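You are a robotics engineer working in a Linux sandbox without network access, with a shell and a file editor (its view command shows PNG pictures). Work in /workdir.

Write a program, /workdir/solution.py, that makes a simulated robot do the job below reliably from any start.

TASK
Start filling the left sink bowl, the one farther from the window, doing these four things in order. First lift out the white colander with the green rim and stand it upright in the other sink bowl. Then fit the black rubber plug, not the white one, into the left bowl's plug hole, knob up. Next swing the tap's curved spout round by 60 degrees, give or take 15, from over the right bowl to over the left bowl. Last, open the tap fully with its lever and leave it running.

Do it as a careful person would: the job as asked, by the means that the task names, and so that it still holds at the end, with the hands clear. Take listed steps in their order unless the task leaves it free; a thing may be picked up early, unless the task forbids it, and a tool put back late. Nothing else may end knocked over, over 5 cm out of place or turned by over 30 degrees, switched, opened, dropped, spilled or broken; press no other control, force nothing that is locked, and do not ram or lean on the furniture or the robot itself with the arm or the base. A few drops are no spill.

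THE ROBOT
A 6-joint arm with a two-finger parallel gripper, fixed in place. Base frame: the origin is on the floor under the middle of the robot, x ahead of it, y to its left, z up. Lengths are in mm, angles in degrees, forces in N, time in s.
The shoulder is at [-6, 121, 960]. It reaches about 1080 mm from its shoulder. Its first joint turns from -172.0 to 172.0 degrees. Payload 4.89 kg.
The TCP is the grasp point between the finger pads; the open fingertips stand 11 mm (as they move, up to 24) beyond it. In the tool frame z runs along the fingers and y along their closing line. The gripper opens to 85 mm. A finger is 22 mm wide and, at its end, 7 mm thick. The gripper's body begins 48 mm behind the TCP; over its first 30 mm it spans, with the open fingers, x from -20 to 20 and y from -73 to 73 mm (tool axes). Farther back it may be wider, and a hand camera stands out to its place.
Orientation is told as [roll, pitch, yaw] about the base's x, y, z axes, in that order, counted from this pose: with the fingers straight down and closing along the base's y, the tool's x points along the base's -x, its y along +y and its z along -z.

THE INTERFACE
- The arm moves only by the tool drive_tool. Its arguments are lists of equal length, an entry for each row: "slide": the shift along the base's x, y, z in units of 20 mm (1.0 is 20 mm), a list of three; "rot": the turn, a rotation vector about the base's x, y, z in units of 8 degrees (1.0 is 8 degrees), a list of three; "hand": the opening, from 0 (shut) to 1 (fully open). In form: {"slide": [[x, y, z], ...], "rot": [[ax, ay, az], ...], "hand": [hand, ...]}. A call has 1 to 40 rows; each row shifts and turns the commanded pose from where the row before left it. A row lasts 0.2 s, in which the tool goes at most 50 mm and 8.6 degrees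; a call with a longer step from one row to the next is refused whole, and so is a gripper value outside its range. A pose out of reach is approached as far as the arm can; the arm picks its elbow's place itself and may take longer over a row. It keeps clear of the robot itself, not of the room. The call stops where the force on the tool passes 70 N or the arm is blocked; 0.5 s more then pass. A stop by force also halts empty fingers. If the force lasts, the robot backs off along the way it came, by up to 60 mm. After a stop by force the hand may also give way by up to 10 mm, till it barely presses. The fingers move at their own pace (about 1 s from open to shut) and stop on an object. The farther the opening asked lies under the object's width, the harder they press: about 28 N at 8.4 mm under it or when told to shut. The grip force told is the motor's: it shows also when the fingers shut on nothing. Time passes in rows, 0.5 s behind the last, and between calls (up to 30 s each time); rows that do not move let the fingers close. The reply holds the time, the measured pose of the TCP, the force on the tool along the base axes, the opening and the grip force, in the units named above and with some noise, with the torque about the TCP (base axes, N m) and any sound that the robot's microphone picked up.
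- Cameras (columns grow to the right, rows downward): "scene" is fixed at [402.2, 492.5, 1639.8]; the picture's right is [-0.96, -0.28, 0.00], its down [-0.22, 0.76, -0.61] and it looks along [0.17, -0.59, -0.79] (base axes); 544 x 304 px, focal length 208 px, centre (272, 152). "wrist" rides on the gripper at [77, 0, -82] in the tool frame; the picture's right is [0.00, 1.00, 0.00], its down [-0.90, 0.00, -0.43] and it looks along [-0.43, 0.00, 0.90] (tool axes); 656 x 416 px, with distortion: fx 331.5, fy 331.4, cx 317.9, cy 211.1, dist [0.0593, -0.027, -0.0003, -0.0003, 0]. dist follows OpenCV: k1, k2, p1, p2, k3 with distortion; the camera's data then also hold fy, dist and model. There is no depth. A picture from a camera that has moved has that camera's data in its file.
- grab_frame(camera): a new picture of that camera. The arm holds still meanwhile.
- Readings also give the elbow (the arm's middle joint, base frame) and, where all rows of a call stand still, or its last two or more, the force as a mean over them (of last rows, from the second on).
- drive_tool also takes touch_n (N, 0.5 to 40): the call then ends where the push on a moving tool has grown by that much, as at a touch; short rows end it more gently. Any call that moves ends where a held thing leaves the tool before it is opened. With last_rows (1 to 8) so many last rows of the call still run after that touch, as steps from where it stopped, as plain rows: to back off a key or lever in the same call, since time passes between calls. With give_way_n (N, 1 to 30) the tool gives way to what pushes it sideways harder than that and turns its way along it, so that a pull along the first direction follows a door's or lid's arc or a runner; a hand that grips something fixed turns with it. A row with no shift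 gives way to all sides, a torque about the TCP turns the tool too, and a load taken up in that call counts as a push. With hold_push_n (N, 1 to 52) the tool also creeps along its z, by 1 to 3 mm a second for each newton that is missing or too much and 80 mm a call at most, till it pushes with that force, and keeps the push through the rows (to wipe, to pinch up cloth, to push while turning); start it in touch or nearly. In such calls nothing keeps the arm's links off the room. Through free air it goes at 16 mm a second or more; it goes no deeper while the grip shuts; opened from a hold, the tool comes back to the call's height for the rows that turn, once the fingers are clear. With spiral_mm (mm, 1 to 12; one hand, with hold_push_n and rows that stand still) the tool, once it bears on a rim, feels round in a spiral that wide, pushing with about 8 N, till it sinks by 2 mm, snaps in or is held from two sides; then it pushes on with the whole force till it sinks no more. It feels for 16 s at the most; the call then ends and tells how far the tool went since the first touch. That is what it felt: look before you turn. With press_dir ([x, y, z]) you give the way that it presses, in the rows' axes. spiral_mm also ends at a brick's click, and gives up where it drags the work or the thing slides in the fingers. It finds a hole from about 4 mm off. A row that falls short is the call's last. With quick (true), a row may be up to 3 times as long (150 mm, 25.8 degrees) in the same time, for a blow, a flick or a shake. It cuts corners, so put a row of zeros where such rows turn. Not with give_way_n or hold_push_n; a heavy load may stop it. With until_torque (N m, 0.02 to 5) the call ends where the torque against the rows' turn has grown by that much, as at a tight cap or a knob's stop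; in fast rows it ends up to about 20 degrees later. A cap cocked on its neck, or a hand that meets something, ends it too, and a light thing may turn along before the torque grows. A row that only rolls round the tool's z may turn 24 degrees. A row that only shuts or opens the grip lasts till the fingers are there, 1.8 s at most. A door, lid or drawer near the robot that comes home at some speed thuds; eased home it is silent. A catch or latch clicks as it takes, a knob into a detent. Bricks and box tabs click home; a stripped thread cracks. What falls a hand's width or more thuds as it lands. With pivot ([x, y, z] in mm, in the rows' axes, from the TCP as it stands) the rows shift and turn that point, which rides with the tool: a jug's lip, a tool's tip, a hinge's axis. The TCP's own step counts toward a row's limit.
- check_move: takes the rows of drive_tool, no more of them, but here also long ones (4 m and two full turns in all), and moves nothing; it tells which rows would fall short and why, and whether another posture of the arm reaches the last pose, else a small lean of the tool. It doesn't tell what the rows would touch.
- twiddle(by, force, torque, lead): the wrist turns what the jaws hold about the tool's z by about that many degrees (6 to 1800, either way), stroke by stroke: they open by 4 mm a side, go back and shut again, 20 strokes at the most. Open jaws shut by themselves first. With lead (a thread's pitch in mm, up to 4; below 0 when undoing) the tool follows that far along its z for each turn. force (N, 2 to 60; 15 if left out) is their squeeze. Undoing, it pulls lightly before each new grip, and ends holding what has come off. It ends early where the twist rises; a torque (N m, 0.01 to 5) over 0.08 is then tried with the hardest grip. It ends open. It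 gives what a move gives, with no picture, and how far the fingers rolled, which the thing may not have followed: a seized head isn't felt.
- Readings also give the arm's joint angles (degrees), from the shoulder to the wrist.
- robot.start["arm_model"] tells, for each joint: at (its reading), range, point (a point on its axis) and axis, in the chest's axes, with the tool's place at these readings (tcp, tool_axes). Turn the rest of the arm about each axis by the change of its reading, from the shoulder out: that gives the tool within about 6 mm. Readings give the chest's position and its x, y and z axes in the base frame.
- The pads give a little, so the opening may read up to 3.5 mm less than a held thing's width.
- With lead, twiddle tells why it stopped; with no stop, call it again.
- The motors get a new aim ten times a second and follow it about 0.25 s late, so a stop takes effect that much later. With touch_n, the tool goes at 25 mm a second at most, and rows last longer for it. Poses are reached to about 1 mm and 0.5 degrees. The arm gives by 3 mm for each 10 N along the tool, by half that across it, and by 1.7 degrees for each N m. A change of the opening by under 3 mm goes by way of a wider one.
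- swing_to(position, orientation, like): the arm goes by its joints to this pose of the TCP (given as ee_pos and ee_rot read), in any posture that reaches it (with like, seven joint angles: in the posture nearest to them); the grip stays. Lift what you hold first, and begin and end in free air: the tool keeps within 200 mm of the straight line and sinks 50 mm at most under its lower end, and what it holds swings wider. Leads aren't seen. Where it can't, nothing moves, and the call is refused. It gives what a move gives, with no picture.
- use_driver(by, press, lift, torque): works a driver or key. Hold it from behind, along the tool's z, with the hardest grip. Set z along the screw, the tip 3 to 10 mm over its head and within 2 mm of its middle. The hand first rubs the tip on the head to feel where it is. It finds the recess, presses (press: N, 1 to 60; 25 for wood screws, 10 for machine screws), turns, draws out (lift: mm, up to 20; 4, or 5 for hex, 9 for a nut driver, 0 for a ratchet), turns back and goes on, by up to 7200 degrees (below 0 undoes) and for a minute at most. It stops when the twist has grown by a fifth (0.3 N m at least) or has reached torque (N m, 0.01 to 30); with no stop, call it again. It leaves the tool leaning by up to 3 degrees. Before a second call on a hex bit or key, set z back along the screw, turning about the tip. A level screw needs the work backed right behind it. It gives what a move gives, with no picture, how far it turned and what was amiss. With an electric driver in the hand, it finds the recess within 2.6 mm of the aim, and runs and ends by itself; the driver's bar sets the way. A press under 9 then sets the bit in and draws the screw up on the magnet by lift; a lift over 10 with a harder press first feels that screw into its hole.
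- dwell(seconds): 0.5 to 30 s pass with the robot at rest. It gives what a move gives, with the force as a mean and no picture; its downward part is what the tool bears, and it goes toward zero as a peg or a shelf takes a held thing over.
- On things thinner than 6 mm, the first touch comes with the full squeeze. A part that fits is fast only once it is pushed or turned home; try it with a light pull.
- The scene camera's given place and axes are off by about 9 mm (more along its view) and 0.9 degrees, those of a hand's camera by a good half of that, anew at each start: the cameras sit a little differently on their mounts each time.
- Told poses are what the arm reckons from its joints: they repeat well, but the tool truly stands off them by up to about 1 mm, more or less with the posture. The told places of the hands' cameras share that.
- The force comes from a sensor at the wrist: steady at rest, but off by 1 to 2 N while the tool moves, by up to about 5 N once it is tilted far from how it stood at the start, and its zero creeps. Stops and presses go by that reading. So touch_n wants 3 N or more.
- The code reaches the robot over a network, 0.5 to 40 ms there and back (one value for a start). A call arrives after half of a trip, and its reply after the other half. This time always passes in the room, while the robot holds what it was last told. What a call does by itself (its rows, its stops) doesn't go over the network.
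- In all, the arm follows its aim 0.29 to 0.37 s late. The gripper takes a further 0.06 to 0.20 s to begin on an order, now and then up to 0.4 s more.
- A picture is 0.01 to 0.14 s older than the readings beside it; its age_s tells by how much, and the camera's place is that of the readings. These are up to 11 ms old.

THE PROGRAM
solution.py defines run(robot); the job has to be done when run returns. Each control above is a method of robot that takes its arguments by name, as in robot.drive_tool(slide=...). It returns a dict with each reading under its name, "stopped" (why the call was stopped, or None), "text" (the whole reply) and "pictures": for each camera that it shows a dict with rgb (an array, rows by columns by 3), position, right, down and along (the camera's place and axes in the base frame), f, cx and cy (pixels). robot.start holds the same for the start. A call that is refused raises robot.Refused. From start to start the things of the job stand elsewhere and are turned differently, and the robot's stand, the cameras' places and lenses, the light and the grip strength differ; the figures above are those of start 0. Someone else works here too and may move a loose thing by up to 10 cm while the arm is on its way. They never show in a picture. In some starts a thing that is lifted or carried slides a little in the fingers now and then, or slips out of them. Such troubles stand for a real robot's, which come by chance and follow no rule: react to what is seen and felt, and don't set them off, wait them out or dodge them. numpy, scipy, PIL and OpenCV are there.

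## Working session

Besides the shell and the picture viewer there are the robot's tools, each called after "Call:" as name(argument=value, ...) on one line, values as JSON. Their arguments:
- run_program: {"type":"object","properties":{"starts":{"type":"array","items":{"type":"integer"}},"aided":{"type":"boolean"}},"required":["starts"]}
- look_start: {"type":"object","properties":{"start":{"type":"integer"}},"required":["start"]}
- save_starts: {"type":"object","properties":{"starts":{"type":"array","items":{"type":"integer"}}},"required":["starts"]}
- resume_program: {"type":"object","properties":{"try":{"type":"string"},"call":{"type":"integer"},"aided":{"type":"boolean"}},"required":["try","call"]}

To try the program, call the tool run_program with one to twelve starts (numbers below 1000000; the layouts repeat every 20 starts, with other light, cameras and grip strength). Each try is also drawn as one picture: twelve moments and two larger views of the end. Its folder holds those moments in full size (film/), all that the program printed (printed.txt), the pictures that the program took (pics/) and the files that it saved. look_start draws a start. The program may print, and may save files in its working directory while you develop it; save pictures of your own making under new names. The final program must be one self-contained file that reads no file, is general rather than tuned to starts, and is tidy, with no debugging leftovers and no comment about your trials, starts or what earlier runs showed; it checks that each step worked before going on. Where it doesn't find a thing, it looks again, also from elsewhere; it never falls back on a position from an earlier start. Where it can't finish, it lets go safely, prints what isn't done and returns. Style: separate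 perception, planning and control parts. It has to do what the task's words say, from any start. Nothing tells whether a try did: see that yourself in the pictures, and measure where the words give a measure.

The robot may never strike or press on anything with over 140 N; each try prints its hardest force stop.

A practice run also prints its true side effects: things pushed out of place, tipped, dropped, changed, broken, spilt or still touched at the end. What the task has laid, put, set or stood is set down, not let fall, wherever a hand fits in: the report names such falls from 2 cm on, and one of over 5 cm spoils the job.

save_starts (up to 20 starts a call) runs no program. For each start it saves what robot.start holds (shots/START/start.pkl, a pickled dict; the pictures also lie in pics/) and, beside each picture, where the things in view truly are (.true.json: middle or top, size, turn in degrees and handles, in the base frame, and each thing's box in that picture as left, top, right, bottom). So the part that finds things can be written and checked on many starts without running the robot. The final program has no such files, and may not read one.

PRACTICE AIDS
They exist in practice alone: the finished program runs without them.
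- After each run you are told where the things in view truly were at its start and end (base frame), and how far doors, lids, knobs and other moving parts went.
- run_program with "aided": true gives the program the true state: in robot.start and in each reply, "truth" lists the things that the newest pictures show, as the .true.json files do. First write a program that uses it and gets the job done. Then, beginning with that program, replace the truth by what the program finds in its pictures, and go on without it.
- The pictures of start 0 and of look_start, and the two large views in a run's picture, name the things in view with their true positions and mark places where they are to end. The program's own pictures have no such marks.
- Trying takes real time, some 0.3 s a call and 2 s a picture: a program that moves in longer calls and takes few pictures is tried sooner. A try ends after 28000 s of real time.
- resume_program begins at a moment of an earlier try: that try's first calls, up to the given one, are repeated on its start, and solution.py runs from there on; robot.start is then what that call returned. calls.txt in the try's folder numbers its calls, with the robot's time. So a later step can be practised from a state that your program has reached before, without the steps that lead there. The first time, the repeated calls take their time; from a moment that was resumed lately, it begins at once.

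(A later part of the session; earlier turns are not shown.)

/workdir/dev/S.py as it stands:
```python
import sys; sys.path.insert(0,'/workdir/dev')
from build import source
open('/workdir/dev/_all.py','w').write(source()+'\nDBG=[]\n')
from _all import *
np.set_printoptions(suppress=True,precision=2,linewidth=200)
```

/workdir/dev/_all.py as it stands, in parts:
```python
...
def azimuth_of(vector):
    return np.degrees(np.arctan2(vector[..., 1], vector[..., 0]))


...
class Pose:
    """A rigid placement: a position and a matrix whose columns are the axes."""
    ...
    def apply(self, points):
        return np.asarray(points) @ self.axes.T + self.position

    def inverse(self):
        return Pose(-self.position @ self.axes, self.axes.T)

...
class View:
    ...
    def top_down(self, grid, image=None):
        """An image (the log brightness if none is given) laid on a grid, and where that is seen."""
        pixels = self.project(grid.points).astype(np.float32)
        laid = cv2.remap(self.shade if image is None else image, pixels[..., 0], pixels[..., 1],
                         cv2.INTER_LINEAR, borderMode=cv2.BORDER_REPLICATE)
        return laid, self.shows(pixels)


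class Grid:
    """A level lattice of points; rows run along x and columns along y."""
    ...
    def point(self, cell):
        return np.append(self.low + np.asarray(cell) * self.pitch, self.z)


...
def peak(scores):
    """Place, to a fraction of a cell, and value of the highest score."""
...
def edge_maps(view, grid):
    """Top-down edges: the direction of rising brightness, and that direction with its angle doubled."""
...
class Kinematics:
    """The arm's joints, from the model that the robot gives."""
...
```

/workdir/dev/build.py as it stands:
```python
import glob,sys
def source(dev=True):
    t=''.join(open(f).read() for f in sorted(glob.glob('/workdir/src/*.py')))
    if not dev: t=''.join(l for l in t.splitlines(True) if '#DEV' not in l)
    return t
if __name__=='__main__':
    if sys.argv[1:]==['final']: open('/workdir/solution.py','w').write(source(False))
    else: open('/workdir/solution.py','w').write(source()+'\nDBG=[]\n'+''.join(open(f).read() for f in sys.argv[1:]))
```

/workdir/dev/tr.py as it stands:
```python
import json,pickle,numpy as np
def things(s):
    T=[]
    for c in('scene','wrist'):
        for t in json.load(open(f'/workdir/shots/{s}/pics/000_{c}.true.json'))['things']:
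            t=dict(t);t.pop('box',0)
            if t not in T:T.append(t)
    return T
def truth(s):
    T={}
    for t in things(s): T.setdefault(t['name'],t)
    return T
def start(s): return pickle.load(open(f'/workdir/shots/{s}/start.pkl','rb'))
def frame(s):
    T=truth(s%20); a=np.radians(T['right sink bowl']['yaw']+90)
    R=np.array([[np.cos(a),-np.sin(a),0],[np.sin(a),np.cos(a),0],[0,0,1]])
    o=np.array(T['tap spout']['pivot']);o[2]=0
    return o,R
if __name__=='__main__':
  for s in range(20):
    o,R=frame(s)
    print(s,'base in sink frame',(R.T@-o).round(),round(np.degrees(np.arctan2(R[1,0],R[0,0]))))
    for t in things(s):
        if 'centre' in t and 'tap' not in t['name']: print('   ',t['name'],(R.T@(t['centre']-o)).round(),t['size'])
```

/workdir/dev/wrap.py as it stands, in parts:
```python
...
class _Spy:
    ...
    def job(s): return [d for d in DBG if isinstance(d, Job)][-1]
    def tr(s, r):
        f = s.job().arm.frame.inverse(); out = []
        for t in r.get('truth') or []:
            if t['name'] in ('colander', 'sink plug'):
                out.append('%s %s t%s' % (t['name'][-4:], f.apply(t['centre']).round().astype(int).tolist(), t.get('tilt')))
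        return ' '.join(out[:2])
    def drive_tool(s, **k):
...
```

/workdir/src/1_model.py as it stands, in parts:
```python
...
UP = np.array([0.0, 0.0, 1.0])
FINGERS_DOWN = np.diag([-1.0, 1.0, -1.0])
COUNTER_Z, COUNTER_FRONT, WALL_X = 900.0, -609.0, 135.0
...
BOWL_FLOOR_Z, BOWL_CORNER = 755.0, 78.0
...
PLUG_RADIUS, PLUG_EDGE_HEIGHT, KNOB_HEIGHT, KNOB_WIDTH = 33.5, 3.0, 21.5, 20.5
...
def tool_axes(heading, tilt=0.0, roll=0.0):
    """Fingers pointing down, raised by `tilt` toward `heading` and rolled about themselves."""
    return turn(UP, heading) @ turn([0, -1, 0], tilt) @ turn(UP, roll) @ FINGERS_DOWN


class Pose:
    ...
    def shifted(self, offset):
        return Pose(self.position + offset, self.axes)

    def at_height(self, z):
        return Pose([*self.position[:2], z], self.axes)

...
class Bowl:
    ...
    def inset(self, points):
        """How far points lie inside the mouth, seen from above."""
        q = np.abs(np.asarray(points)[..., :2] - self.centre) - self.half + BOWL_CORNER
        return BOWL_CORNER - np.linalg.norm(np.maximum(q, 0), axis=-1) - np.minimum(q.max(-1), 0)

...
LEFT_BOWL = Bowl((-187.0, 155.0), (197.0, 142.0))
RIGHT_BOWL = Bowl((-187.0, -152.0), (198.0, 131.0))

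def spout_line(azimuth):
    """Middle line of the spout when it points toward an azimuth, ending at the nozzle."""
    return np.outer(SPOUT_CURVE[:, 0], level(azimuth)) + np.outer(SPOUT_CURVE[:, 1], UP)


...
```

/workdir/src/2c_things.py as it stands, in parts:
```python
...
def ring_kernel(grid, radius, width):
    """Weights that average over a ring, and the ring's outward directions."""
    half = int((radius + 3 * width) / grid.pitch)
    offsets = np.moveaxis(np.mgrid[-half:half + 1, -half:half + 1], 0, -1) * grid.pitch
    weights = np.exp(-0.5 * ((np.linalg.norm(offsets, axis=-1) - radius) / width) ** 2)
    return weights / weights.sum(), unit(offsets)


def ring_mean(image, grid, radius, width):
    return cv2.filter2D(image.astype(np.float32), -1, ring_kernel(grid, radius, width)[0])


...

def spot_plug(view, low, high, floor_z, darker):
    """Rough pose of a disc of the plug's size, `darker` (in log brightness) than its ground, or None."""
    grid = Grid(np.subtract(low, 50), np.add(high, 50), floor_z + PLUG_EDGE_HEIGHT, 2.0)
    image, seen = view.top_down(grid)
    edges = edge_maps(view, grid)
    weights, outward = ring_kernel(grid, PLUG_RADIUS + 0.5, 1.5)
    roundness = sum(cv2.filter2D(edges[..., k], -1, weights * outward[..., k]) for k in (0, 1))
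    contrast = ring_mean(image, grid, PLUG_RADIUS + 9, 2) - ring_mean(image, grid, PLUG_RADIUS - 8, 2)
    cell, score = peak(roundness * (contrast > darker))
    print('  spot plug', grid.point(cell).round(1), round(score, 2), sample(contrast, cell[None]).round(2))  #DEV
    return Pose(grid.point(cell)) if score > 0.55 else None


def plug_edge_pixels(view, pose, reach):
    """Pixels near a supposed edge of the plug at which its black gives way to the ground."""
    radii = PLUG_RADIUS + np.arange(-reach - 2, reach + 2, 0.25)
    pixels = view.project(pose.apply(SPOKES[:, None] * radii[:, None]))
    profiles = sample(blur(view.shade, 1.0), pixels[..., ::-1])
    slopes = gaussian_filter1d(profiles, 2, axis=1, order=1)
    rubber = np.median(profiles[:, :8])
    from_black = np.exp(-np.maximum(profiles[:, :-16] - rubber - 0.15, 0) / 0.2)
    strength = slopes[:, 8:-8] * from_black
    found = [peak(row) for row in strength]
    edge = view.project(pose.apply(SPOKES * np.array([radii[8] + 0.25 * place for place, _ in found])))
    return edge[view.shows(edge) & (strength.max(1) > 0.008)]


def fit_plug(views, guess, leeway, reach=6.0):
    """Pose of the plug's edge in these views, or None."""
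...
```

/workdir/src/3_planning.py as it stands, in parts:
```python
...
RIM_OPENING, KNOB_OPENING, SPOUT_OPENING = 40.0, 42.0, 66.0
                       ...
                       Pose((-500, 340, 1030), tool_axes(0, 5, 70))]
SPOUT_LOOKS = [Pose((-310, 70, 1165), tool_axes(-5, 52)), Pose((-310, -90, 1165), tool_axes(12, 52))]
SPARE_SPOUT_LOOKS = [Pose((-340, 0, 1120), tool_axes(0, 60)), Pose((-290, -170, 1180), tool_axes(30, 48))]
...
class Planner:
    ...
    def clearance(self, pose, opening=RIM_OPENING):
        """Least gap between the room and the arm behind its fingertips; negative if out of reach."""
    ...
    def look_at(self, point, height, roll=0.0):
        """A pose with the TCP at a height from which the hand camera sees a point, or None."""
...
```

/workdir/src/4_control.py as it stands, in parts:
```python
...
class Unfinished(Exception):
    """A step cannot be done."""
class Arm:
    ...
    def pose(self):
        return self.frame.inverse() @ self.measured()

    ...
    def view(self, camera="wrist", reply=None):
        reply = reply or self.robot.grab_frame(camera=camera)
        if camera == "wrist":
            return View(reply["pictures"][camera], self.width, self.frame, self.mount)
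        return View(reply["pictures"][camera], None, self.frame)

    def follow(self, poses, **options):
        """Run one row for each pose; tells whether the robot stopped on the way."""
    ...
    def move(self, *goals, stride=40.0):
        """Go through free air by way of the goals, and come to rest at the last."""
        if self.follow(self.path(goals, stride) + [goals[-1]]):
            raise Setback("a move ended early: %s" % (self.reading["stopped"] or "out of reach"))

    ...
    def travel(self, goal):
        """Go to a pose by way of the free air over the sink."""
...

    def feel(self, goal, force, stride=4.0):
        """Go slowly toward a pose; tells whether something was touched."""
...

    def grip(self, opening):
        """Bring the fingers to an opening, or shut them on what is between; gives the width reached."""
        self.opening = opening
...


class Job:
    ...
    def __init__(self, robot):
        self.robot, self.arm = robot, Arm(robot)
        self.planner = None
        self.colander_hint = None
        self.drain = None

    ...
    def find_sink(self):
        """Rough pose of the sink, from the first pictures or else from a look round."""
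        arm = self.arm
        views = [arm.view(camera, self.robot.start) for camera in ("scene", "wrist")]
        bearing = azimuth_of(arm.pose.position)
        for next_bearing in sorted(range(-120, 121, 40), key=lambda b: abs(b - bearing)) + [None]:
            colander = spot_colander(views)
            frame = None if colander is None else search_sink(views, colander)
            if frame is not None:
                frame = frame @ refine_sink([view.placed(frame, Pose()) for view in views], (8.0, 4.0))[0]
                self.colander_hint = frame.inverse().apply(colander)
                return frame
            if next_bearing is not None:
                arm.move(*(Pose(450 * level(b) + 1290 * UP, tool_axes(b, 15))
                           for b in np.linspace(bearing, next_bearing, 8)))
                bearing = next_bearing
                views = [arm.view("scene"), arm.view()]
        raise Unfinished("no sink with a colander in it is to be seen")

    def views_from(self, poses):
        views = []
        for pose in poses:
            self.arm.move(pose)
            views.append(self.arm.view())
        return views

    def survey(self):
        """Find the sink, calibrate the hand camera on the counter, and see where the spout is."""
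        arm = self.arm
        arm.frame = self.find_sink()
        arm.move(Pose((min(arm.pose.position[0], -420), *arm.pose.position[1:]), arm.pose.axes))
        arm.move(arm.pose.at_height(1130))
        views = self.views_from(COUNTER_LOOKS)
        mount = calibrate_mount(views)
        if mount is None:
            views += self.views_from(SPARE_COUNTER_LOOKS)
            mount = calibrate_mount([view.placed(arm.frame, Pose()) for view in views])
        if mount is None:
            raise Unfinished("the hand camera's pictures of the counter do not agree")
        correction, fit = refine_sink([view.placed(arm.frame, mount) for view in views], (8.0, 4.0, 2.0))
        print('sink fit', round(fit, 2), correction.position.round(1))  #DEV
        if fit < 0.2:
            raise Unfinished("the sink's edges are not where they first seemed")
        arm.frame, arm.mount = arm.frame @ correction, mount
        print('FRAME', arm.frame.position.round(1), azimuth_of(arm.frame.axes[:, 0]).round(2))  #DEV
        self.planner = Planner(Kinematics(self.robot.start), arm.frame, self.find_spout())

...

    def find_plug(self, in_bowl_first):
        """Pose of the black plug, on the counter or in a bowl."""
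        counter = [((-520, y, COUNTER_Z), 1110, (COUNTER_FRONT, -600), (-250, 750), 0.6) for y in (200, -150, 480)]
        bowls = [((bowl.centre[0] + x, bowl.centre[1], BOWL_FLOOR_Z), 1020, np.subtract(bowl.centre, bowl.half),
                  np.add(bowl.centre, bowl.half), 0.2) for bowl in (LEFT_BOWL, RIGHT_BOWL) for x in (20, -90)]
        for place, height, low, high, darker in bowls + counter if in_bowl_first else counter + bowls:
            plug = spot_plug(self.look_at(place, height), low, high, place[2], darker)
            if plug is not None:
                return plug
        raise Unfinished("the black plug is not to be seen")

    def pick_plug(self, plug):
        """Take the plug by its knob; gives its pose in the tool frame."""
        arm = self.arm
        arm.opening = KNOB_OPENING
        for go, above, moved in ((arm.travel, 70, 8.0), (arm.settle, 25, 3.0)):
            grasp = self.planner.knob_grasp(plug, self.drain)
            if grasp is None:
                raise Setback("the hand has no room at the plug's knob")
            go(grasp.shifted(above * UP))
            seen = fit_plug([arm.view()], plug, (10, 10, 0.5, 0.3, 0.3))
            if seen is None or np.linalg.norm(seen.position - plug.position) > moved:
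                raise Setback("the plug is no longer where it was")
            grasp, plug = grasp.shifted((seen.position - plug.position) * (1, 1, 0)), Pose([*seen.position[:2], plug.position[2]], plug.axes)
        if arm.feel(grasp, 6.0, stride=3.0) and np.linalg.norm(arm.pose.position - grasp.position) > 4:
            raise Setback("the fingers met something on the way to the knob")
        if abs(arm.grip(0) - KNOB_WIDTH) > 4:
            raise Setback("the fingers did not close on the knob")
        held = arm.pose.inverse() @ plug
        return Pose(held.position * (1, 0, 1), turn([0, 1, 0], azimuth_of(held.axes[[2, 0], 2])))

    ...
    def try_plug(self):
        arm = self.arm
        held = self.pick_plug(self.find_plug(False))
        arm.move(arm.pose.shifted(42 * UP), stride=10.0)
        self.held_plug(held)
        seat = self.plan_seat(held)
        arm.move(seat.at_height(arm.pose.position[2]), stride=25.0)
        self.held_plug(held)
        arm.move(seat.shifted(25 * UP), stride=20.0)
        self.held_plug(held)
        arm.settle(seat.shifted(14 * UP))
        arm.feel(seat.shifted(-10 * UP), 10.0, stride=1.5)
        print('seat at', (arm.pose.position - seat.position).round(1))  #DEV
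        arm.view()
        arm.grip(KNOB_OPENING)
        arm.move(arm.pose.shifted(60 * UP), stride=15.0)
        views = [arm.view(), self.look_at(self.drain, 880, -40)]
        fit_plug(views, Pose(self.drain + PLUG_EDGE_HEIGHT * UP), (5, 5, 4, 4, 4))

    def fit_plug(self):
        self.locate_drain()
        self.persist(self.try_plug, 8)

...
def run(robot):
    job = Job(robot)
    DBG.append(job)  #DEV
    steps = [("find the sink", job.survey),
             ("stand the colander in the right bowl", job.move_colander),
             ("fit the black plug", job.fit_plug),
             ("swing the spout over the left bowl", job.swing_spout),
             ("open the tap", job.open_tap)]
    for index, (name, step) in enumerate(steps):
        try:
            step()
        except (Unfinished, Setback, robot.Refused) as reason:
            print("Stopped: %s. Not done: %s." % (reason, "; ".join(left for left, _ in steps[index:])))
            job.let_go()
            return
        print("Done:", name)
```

View /workdir/dev/a.png

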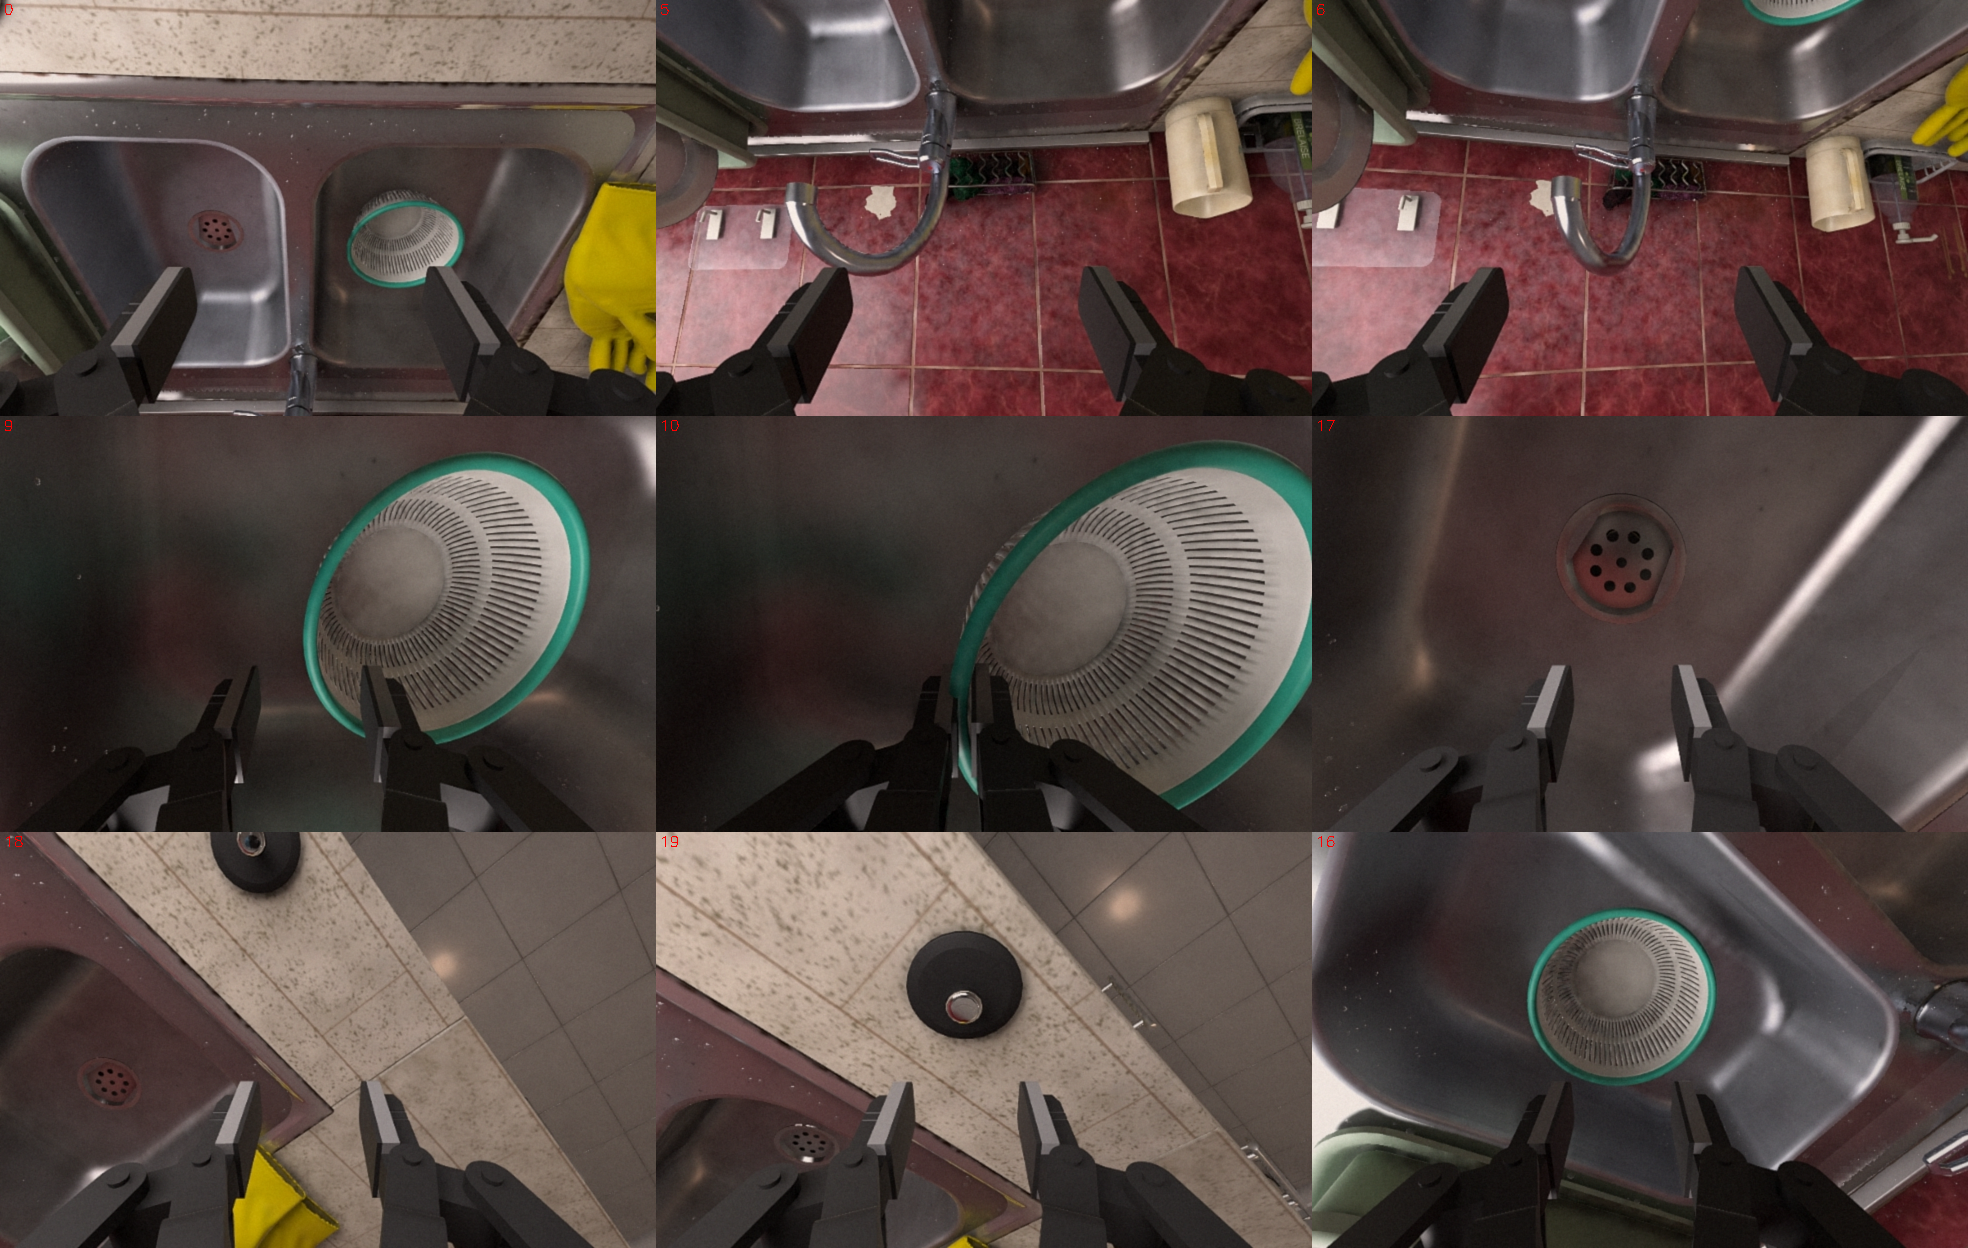

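```bash
cd /workdir && cat > dev/t1.py <<'E'
from S import *
import tr
for s in range(20):
    o,R=tr.frame(s);st=tr.start(s);F=Pose(o,R).inverse()
    print(s,'base',F.position.round(),'tcp',F.apply(st['ee_pos']).round(),np.round(st['ee_rot']),round(azimuth_of(F.axes[:,0])),'cam',F.apply(st['pictures']['scene']['position']).round(), 'sh',F.apply(Kinematics(st).points[0]).round(), np.round(st['ee_pos']))
E
python3 dev/t1.py
```

```text
0 base [-921. -206.    0.] tcp [-643.   64. 1318.] [0. 0. 0.] 0 cam [-519.  286. 1640.] sh [-861. -206.  960.] [ 278.  270. 1318.]
1 base [-1021.  -307.     0.] tcp [-825.   27. 1329.] [0. 0. 0.] -45 cam [-390. -231. 1639.] sh [-979. -349.  960.] [ -97.  375. 1329.]
2 base [-921. -306.    0.] tcp [-667.  -14. 1327.] [0. 0. 0.] 45 cam [-289. -370. 1640.] sh [-879. -264.  960.] [ 387.   27. 1327.]
3 base [-871. -206.    0.] tcp [-446. -396. 1243.] [-0. -0.  0.] 45 cam [-236. -273. 1638.] sh [-829. -164.  960.] [ 166. -434. 1243.]
4 base [-971. -156.    0.] tcp [-569.   94. 1283.] [ 0.  0. -0.] 45 cam [-334. -221. 1639.] sh [-928. -114.  960.] [ 462. -107. 1283.]
5 base [-971. -306.    0.] tcp [-674.  -57. 1298.] [0. 0. 0.] 0 cam [-572.  337. 1639.] sh [-911. -306.  960.] [ 296.  249. 1298.]
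6 base [-971. -256.    0.] tcp [-607. -392. 1333.] [ 0. -0.  0.] 0 cam [-570.  237. 1639.] sh [-911. -256.  960.] [ 364. -136. 1333.]
7 base [-871. -206.    0.] tcp [-622.  209. 1285.] [0. 0. 0.] 45 cam [-130. -375. 1640.] sh [-829. -164.  960.] [ 470.  118. 1285.]
8 base [-1021.  -306.     0.] tcp [-686.   49. 1311.] [0. 0. 0.] 90 cam [-370.  -85. 1637.] sh [-1021.  -246.   960.] [ 355. -336. 1311.]
9 base [-871. -306.    0.] tcp [-610.  -19. 1304.] [ 0.  0. -0.] 0 cam [-468.  339. 1638.] sh [-811. -306.  960.] [ 262.  287. 1304.]
10 base [-1021.  -206.     0.] tcp [-675. -381. 1348.] [0. 0. 0.] 0 cam [-795.  437. 1642.] sh [-961. -206.  960.] [ 346. -175. 1348.]
11 base [-921. -156.    0.] tcp [-677.  146. 1313.] [ 0. -0.  0.] 45 cam [-287. -221. 1639.] sh [-879. -114.  960.] [ 386.   41. 1313.]
12 base [-921. -406.    0.] tcp [-748.  -59. 1293.] [0. 0. 0.] 0 cam [-524.  238. 1639.] sh [-861. -406.  960.] [ 173.  347. 1293.]
13 base [-921. -306.    0.] tcp [-707.   17. 1340.] [0. 0. 0.] 45 cam [-286. -369. 1640.] sh [-879. -264.  960.] [ 380.   77. 1340.]
14 base [-921. -206.    0.] tcp [-533. -214. 1364.] [0. 0. 0.] 45 cam [-285. -277. 1637.] sh [-878. -164.  960.] [ 269. -279. 1364.]
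15 base [-921. -206.    0.] tcp [-671.   91. 1315.] [0. 0. 0.] 90 cam [-421.  187. 1639.] sh [-921. -146.  960.] [ 297. -250. 1315.]
16 base [-921. -206.    0.] tcp [-462.  -86. 1276.] [0. 0. 0.] 45 cam [-176. -375. 1640.] sh [-879. -163.  960.] [ 409. -240. 1276.]
17 base [-921. -306.    0.] tcp [-731.   32. 1306.] [-0.  0.  0.] 0 cam [-522.  337. 1639.] sh [-861. -306.  960.] [ 190.  338. 1306.]
18 base [-921. -206.    0.] tcp [-477.  -39. 1243.] [0. 0. 0.] 90 cam [-419.   12. 1478.] sh [-921. -146.  960.] [ 167. -444. 1243.]
19 base [-871. -206.    0.] tcp [-504.   94. 1272.] [0. 0. 0.] 0 cam [-473.  288. 1639.] sh [-811. -206.  960.] [ 367.  300. 1272.]
```

View /workdir/runs/007_start0/film.png

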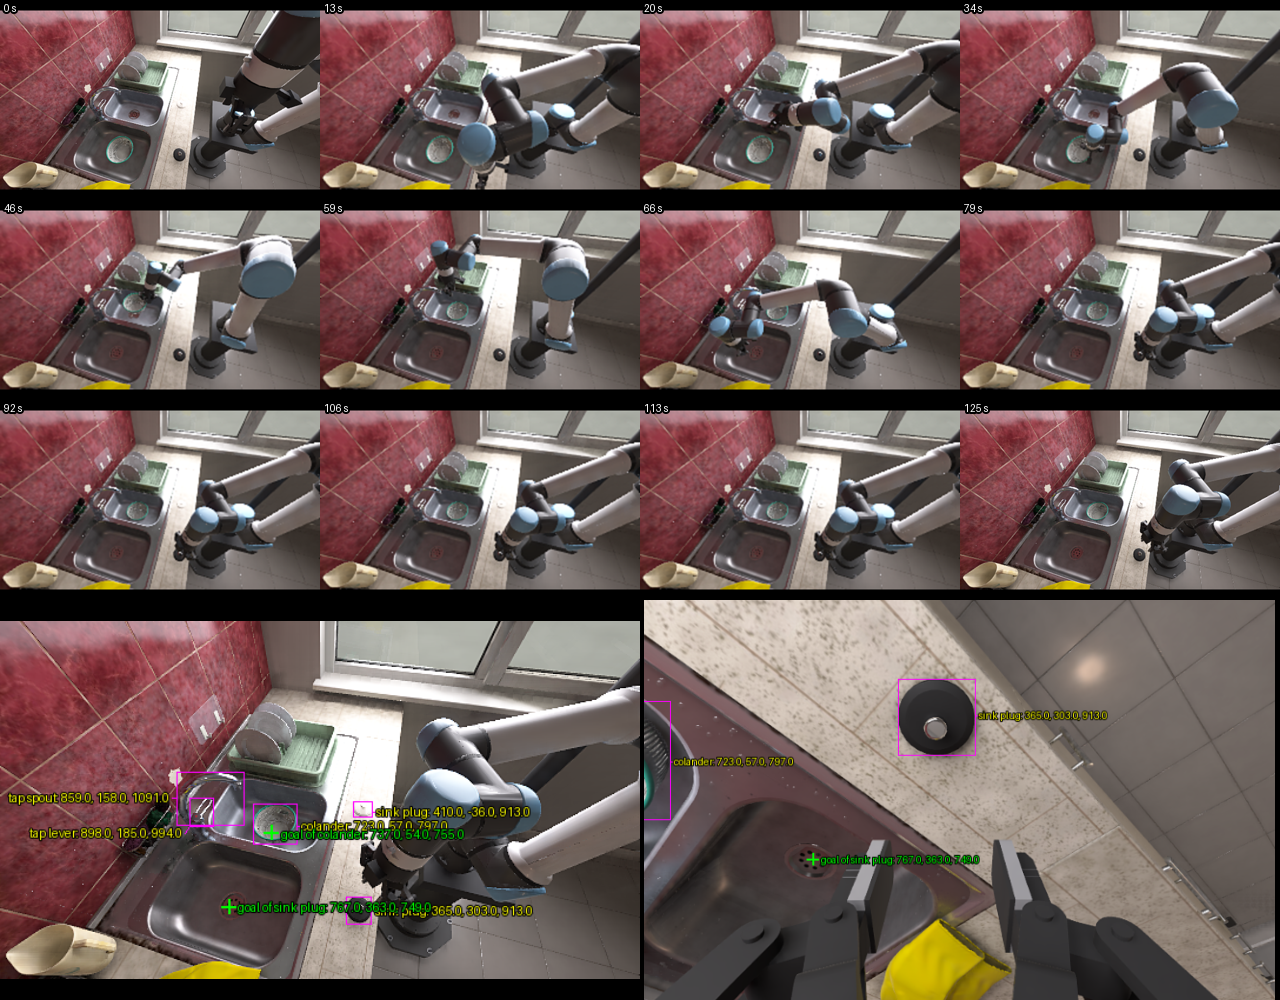

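```bash
cd /workdir && python3 - <<'E'
import re
p='src/4_control.py';t=open(p).read()
t=t.replace('''        arm.move(Pose((min(arm.pose.position[0], -420), *arm.pose.position[1:]), arm.pose.axes))
        arm.move(arm.pose.at_height(1130))
''','''        arm.move(Pose((-520, *arm.pose.position[1:]), arm.pose.axes))
''')
a=t.index('    def find_plug(self');b=t.index('    def pick_plug')
t=t[:a]+'''    def plug_near(self, place):
        """Pose of the black plug from two sides if it lies round about a place, else None."""
        rough = spot_plug(self.look_at(place, place[2] + 170))
        if rough is None:
            return None
        views = [self.look_at(rough.position, rough.position[2] + 110, roll) for roll in (-45, 25)]
        return fit_plug(views, spot_plug(views[0]) or rough, (10, 10, 6, 4, 4))

    def find_plug(self):
        """Pose of the black plug: where it was last seen, or else on the counter or in a bowl."""
        plug = None if self.plug_hint is None else self.plug_near(self.plug_hint)
        for look in PLUG_LOOKS:
            if plug is None and self.planner.clearance(look) > 0:
                self.arm.travel(look)
                rough = spot_plug(self.arm.view())
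                plug = rough and self.plug_near(rough.position)
        if plug is None:
            raise Unfinished("the black plug is not to be seen")
        self.plug_hint = plug.position
        return at_rest(plug)

'''+t[b:]
t=t.replace('self.colander_hint = None\n','self.colander_hint = self.plug_hint = None\n').replace('self.find_plug(False)','self.find_plug()')
t=t.replace('''        arm.view()
        arm.grip(KNOB_OPENING)
''','''        arm.view()
        arm.follow([arm.pose] * 5, hold_push_n=20.0, spiral_mm=4.0, press_dir=[0, 0, -1])
        print(arm.reading["text"])
        arm.view()
        arm.feel(arm.pose.shifted(9 * UP), 30.0, stride=1.0)
        print(arm.reading["text"])
        arm.feel(seat.shifted(-10 * UP), 10.0, stride=1.5)
        arm.grip(KNOB_OPENING)
''')
t=t.replace('def fit_plug(self)','def insert_plug(self)').replace('job.fit_plug','job.insert_plug')
open(p,'w').write(t)

p='src/2c_things.py';t=open(p).read()
a=t.index('def spot_plug');b=t.index('def plug_edge_pixels')
t=t[:a]+'''def dark_discs(view, grid, darker):
    """How well a disc of the plug's size, `darker` in log brightness than its ground, fits at each cell."""
    image, _ = view.top_down(grid)
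    edges = edge_maps(view, grid)
    weights, outward = ring_kernel(grid, PLUG_RADIUS + 0.5, 1.5)
    roundness = sum(cv2.filter2D(edges[..., k], -1, weights * outward[..., k]) for k in (0, 1))
    contrast = ring_mean(image, grid, PLUG_RADIUS + 9, 2) - ring_mean(image, grid, PLUG_RADIUS - 8, 2)
    return roundness * (contrast > darker)


def spot_plug(view):
    """Rough pose of the black plug, lying on the counter or in a bowl, or None."""
    best, best_score = None, 0.5
    for z, darker in ((COUNTER_Z, 0.5), (BOWL_FLOOR_Z, 0.2)):
        grid = Grid((COUNTER_FRONT - 40, -600), (60, 750), z + PLUG_EDGE_HEIGHT, 2.0)
        cell, score = peak(dark_discs(view, grid, darker) * (ground_height(grid.points) == z))
        print('  spot plug', grid.point(cell).round(1), round(score, 2))  #DEV
        if score > best_score:
            best, best_score = Pose(grid.point(cell)), score
    return best


def at_rest(plug):
    """A measured pose of the plug, laid flat on its ground if it is nearly so."""
    flat = Pose(plug.position).at_height(ground_height(plug.position) + PLUG_EDGE_HEIGHT)
    return flat if plug.tilt < 8 and abs(plug.position[2] - flat.position[2]) < 4 else plug


'''+t[b:]
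open(p,'w').write(t)

p='src/1_model.py';t=open(p).read()
t=t.replace('''def spout_line(''','''def ground_height(points):
    """Height of what lies under points: the counter, a bowl's floor or the room's."""
    in_bowl = np.maximum(LEFT_BOWL.inset(points), RIGHT_BOWL.inset(points)) > 0
    return np.where(in_bowl, BOWL_FLOOR_Z, COUNTER_Z * (points[..., 0] > COUNTER_FRONT))


def spout_line(''')
open(p,'w').write(t)
p='src/3_planning.py';t=open(p).read()
t=t.replace('''SPOUT_LOOKS = [Pose((-310, 70''','''PLUG_LOOKS = [Pose((x, y, z), tool_axes(0, tilt)) for x, y, z, tilt in (
    (-480, 200, 1110, 5), (-250, 150, 1030, 22), (-330, 150, 1030, 10), (-480, 430, 1090, 5),
    (-440, -120, 1110, 0), (-250, -140, 1030, 22), (-330, -140, 1030, 10), (-340, 350, 1110, 20))]
SPOUT_LOOKS = [Pose((-310, 70''',1)
open(p,'w').write(t)
p='dev/wrap.py';t=open(p).read()
t=t.replace("""        return ' '.join(out[:2])""","""                if len(out) < 3 and 'ee_pos' in r and s.job().arm.opening == 0 and np.linalg.norm(np.subtract(t['centre'], r['ee_pos'])) < 130:
                    T = Pose(r['ee_pos'], Rotation.from_euler('xyz', r['ee_rot'], degrees=True).as_matrix() @ FINGERS_DOWN)
                    out[-1] += ' HELD%s' % T.inverse().apply(t['centre']).round().astype(int).tolist()
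        return ' '.join(out[:2])""")
open(p,'w').write(t)
E
python3 dev/build.py dev/wrap.py
```

```text
(no output)
```

Call:
run_program(starts=[0,1], aided=true)

```text
start 0: the program ran to its end; ended at 173 s after 106 calls; force stops 0; side effects: none; picture: runs/008_start0/film.png
truly, at the start (base frame, mm): colander middle [724.0, 350.0, 797.0], turned -90.0 degrees; right sink bowl top [737.0, 54.0, 755.0], turned -90.0 degrees; sink plug middle [365.0, 303.0, 913.0], turned -128.0 degrees; left plug hole top [767.0, 363.0, 749.0], turned -90.0 degrees; tap spout middle [859.0, 158.0, 1091.0], turned to 62.0 degrees (shut 0.0, open 62.0); tap lever middle [898.0, 185.0, 994.0], turned to -0.0 degrees (shut 0.0, open 28.0)
truly, at the end (base frame, mm): colander middle [724.0, 57.0, 797.0], turned -79.0 degrees; right sink bowl top [737.0, 54.0, 755.0], turned -90.0 degrees; sink plug middle [767.0, 364.0, 762.0], turned -144.0 degrees; left plug hole top [767.0, 363.0, 749.0], turned -90.0 degrees; tap spout middle [848.0, 233.0, 1091.0], turned to 4.3 degrees (shut 0.0, open 62.0); tap lever middle [895.0, 189.0, 1000.0], turned to 28.0 degrees (shut 0.0, open 28.0); sink plug middle [410.0, -36.0, 913.0], turned -90.0 degrees; white plate middle [838.0, -138.0, 999.0], turned -83.0 degrees
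truly, parts that move: tap spout turns from 0 (shut) to 62 (open) degrees: 62 at the start, 4.3 to 62.4 on the way, 4.3 at the end; tap lever turns from 0 (shut) to 28 (open) degrees: -0 at the start, -0 to 28 on the way, 28 at the end
-194, -152, 797] t0 plug [-152, 155, 762] t0 
    > t144 n6  [-224.3, 81.2, 1157.6] F [-1.1, -0.2, -1.4] w 65.5 el 94.3 nder [-194, -152, 797] t0 plug [-152, 155, 762] t0 
    > t146 n5  [-309.8, 81.0, 1156.1] F [-0.3, 0.6, -1.4] w 85.1 el 105.1 nder [-194, -152, 797] t0 plug [-152, 155, 762] t0 
    > t147 n3  [-310.2, 69.8, 1163.4] F [-1.6, -0.5, -1.5] w 85.1 el 109.8 nder [-194, -152, 797] t0 plug [-152, 155, 762] t0 
    # pic 33 ['find_spout', 'views_from'] nder [-194, -152, 797] t0 plug [-152, 155, 762] t0
    > t149 n5  [-310.6, -90.4, 1163.4] F [-1.9, -0.6, -1.0] w 85.1 el 122.6 nder [-194, -152, 797] t0 plug [-152, 155, 762] t0 
    # pic 34 ['find_spout', 'views_from'] nder [-194, -152, 797] t0 plug [-152, 155, 762] t0
  angle 160.6 0.23 next 0.17
Done: swing the spout over the left bowl
    > t151 n3  [-310.2, -90.5, 1162.0] F [-1.7, -0.9, -1.8] w 85.1 el 122.7 nder [-194, -152, 797] t0 plug [-152, 155, 762] t0 
    > t154 n13  [-79.5, -89.9, 994.4] F [-2.0, -1.2, -1.0] w 0.0 el 99.3 nder [-194, -152, 797] t0 plug [-152, 155, 762] t0 
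    > t156 n9 {'touch_n': 8.0} [-44.0, -84.6, 966.5] F [-1.8, -0.6, -0.7] w 0.0 el 93.3 nder [-194, -152, 797] t0 plug [-152, 155, 762] t0 
    > t164 n39 {'touch_n': 14.0} [-53.1, -77.0, 1012.3] F [-5.8, -3.3, -5.7] w 0.0 el 92.9 nder [-194, -152, 797] t0 plug [-152, 155, 762] t0 stopped in row 36: the force on the tool changed by as much as was asked; the commanded pose now lies on the row's line, as far along as the tool got
lever felt 32.0 True
    > t167 n10  [-113.0, -84.0, 1047.5] F [-1.1, -0.6, -1.2] w 0.0 el 102.6 nder [-194, -152, 797] t0 plug [-152, 155, 762] t0 
    > t168 n2  [-98.1, -100.9, 1046.3] F [-1.5, -0.7, -1.3] w 68.5 el 99.8 nder [-194, -152, 797] t0 plug [-152, 155, 762] t0 
    # pic 35 ['try_lever', 'views_from'] nder [-194, -152, 797] t0 plug [-152, 155, 762] t0
    > t169 n3  [-128.8, -109.9, 1110.7] F [-2.1, -1.2, -0.8] w 84.7 el 95.5 nder [-194, -152, 797] t0 plug [-152, 155, 762] t0 
    # pic 36 ['try_lever', 'views_from'] nder [-194, -152, 797] t0 plug [-152, 155, 762] t0
  angle 28.8 0.33 next 0.23
    > t171 n7  [-308.3, -109.7, 1111.6] F [-1.4, -0.2, -0.8] w 84.7 el 122.3 nder [-194, -152, 797] t0 plug [-152, 155, 762] t0 
    > t172 n3  [-338.2, -70.2, 1111.5] F [-1.1, -0.9, -0.8] w 84.7 el 119.2 nder [-194, -152, 797] t0 plug [-152, 155, 762] t0 
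    # pic 37 ['<genexpr>', 'views_from'] nder [-194, -152, 797] t0 plug [-152, 155, 762] t0
  water 60 1.19
Done: open the tap
cpu 5

start 1: the program ran to its end; ended at 28 s after 21 calls; force stops 0; side effects: none; picture: runs/008_start1/film.png
truly, at the start (base frame, mm): colander middle [264.0, 901.0, 797.0], turned -45.0 degrees; right sink bowl top [482.0, 701.0, 755.0], turned -45.0 degrees; sink plug middle [-17.0, 769.0, 913.0], turned -136.0 degrees; left plug hole top [285.0, 940.0, 749.0], turned -45.0 degrees; tap spout middle [495.0, 861.0, 1091.0], turned to 62.0 degrees (shut 0.0, open 62.0); tap lever middle [504.0, 907.0, 994.0], turned to -0.0 degrees (shut 0.0, open 28.0)
truly, at the end (base frame, mm): colander middle [264.0, 901.0, 797.0], turned -45.0 degrees; right sink bowl top [482.0, 701.0, 755.0], turned -45.0 degrees; left plug hole top [285.0, 940.0, 749.0], turned -45.0 degrees; tap spout middle [495.0, 861.0, 1091.0], turned to 62.0 degrees (shut 0.0, open 62.0); tap lever middle [504.0, 907.0, 994.0], turned to -0.0 degrees (shut 0.0, open 28.0); sink plug middle [223.0, 435.0, 913.0], turned -45.0 degrees
truly, parts that move: tap spout turns from 0 (shut) to 62 (open) degrees: 62 at the start, 62 to 62 on the way, 62 at the end; tap lever turns from 0 (shut) to 28 (open) degrees: -0 at the start, -0 to -0 on the way, -0 at the end
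ws_from'] nder [-193, 140, 797] t0 plug [-485, 245, 913] t0
    > t8 n9  [-510.2, 170.2, 1070.0] F [1.0, -0.3, 0.8] w 85.2 el 70.5 nder [-193, 140, 797] t0 plug [-485, 245, 913] t0 
    # pic 1 ['survey', 'views_from'] nder [-193, 140, 797] t0 plug [-485, 245, 913] t0
    > t10 n9  [-550.0, 209.7, 1020.7] F [0.5, -0.8, 0.8] w 85.2 el 84.2 nder [-193, 140, 797] t0 plug [-485, 245, 913] t0 
    # pic 2 ['survey', 'views_from'] nder [-193, 140, 797] t0 plug [-485, 245, 913] t0
    > t12 n5  [-489.8, 220.1, 1100.4] F [-0.2, -0.5, 1.1] w 85.2 el 42.3 nder [-193, 140, 797] t0 plug [-485, 245, 913] t0 
    # pic 3 ['survey', 'views_from'] nder [-193, 140, 797] t0 plug [-485, 245, 913] t0
    > t15 n11  [-489.8, 129.6, 1071.2] F [-0.8, 0.2, 0.7] w 85.2 el 77.6 nder [-193, 140, 797] t0 plug [-485, 245, 913] t0 
    # pic 4 ['survey', 'views_from'] nder [-193, 140, 797] t0 plug [-485, 245, 913] t0
mount [-2.28 -3.02 -6.07  0.39  0.43 -0.17] 433 [67, 67, 42, 143, 62, 68] 0.13
mount [-2.23 -3.09 -6.19  0.35  0.4  -0.06] 471 [7, 10, 12, 12, 69, 69, 51, 144, 69, 73] 0.14
sink fit 0.55 [ 1.3 -1.4  0. ]
FRAME [501.2 938.2   0. ] 44.87
    > t16 n3  [-491.3, 130.1, 1072.2] F [-0.2, -0.7, 0.7] w 85.2 el 77.5 nder [-194, 141, 797] t0 plug [-487, 246, 913] t0 
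    > t20 n12  [-309.8, 69.5, 1165.5] F [-1.7, -1.7, -0.6] w 85.2 el 79.1 nder [-194, 141, 797] t0 plug [-487, 246, 913] t0 
    # pic 5 ['find_spout', 'views_from'] nder [-194, 141, 797] t0 plug [-487, 246, 913] t0
    > t21 n5  [-309.5, -89.9, 1166.0] F [0.0, -0.9, -1.0] w 85.2 el 99.6 nder [-194, 141, 797] t0 plug [-487, 246, 913] t0 
    # pic 6 ['find_spout', 'views_from'] nder [-194, 141, 797] t0 plug [-487, 246, 913] t0
  angle 218.9 0.19 next 0.15
    > t23 n4  [-289.4, -169.7, 1180.8] F [0.4, -1.5, 0.0] w 85.2 el 96.0 nder [-194, 141, 797] t0 plug [-487, 246, 913] t0 
    # pic 7 ['find_spout', 'views_from'] nder [-194, 141, 797] t0 plug [-487, 246, 913] t0
    > t25 n6  [-340.3, 0.6, 1120.7] F [-1.7, -1.5, -1.3] w 85.2 el 100.8 nder [-194, 141, 797] t0 plug [-487, 246, 913] t0 
    # pic 8 ['find_spout', 'views_from'] nder [-194, 141, 797] t0 plug [-487, 246, 913] t0
  angle 222.7 0.19 next 0.18
Stopped: the spout is not to be seen. Not done: find the sink; stand the colander in the right bowl; fit the black plug; swing the spout over the left bowl; open the tap.
    > t28 n11 {'touch_n': 20.0} [-383.6, -0.5, 1145.9] F [-0.9, -1.5, -1.0] w 85.2 el 104.6 nder [-194, 141, 797] t0 plug [-487, 246, 913] t0 
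cpu 2
```

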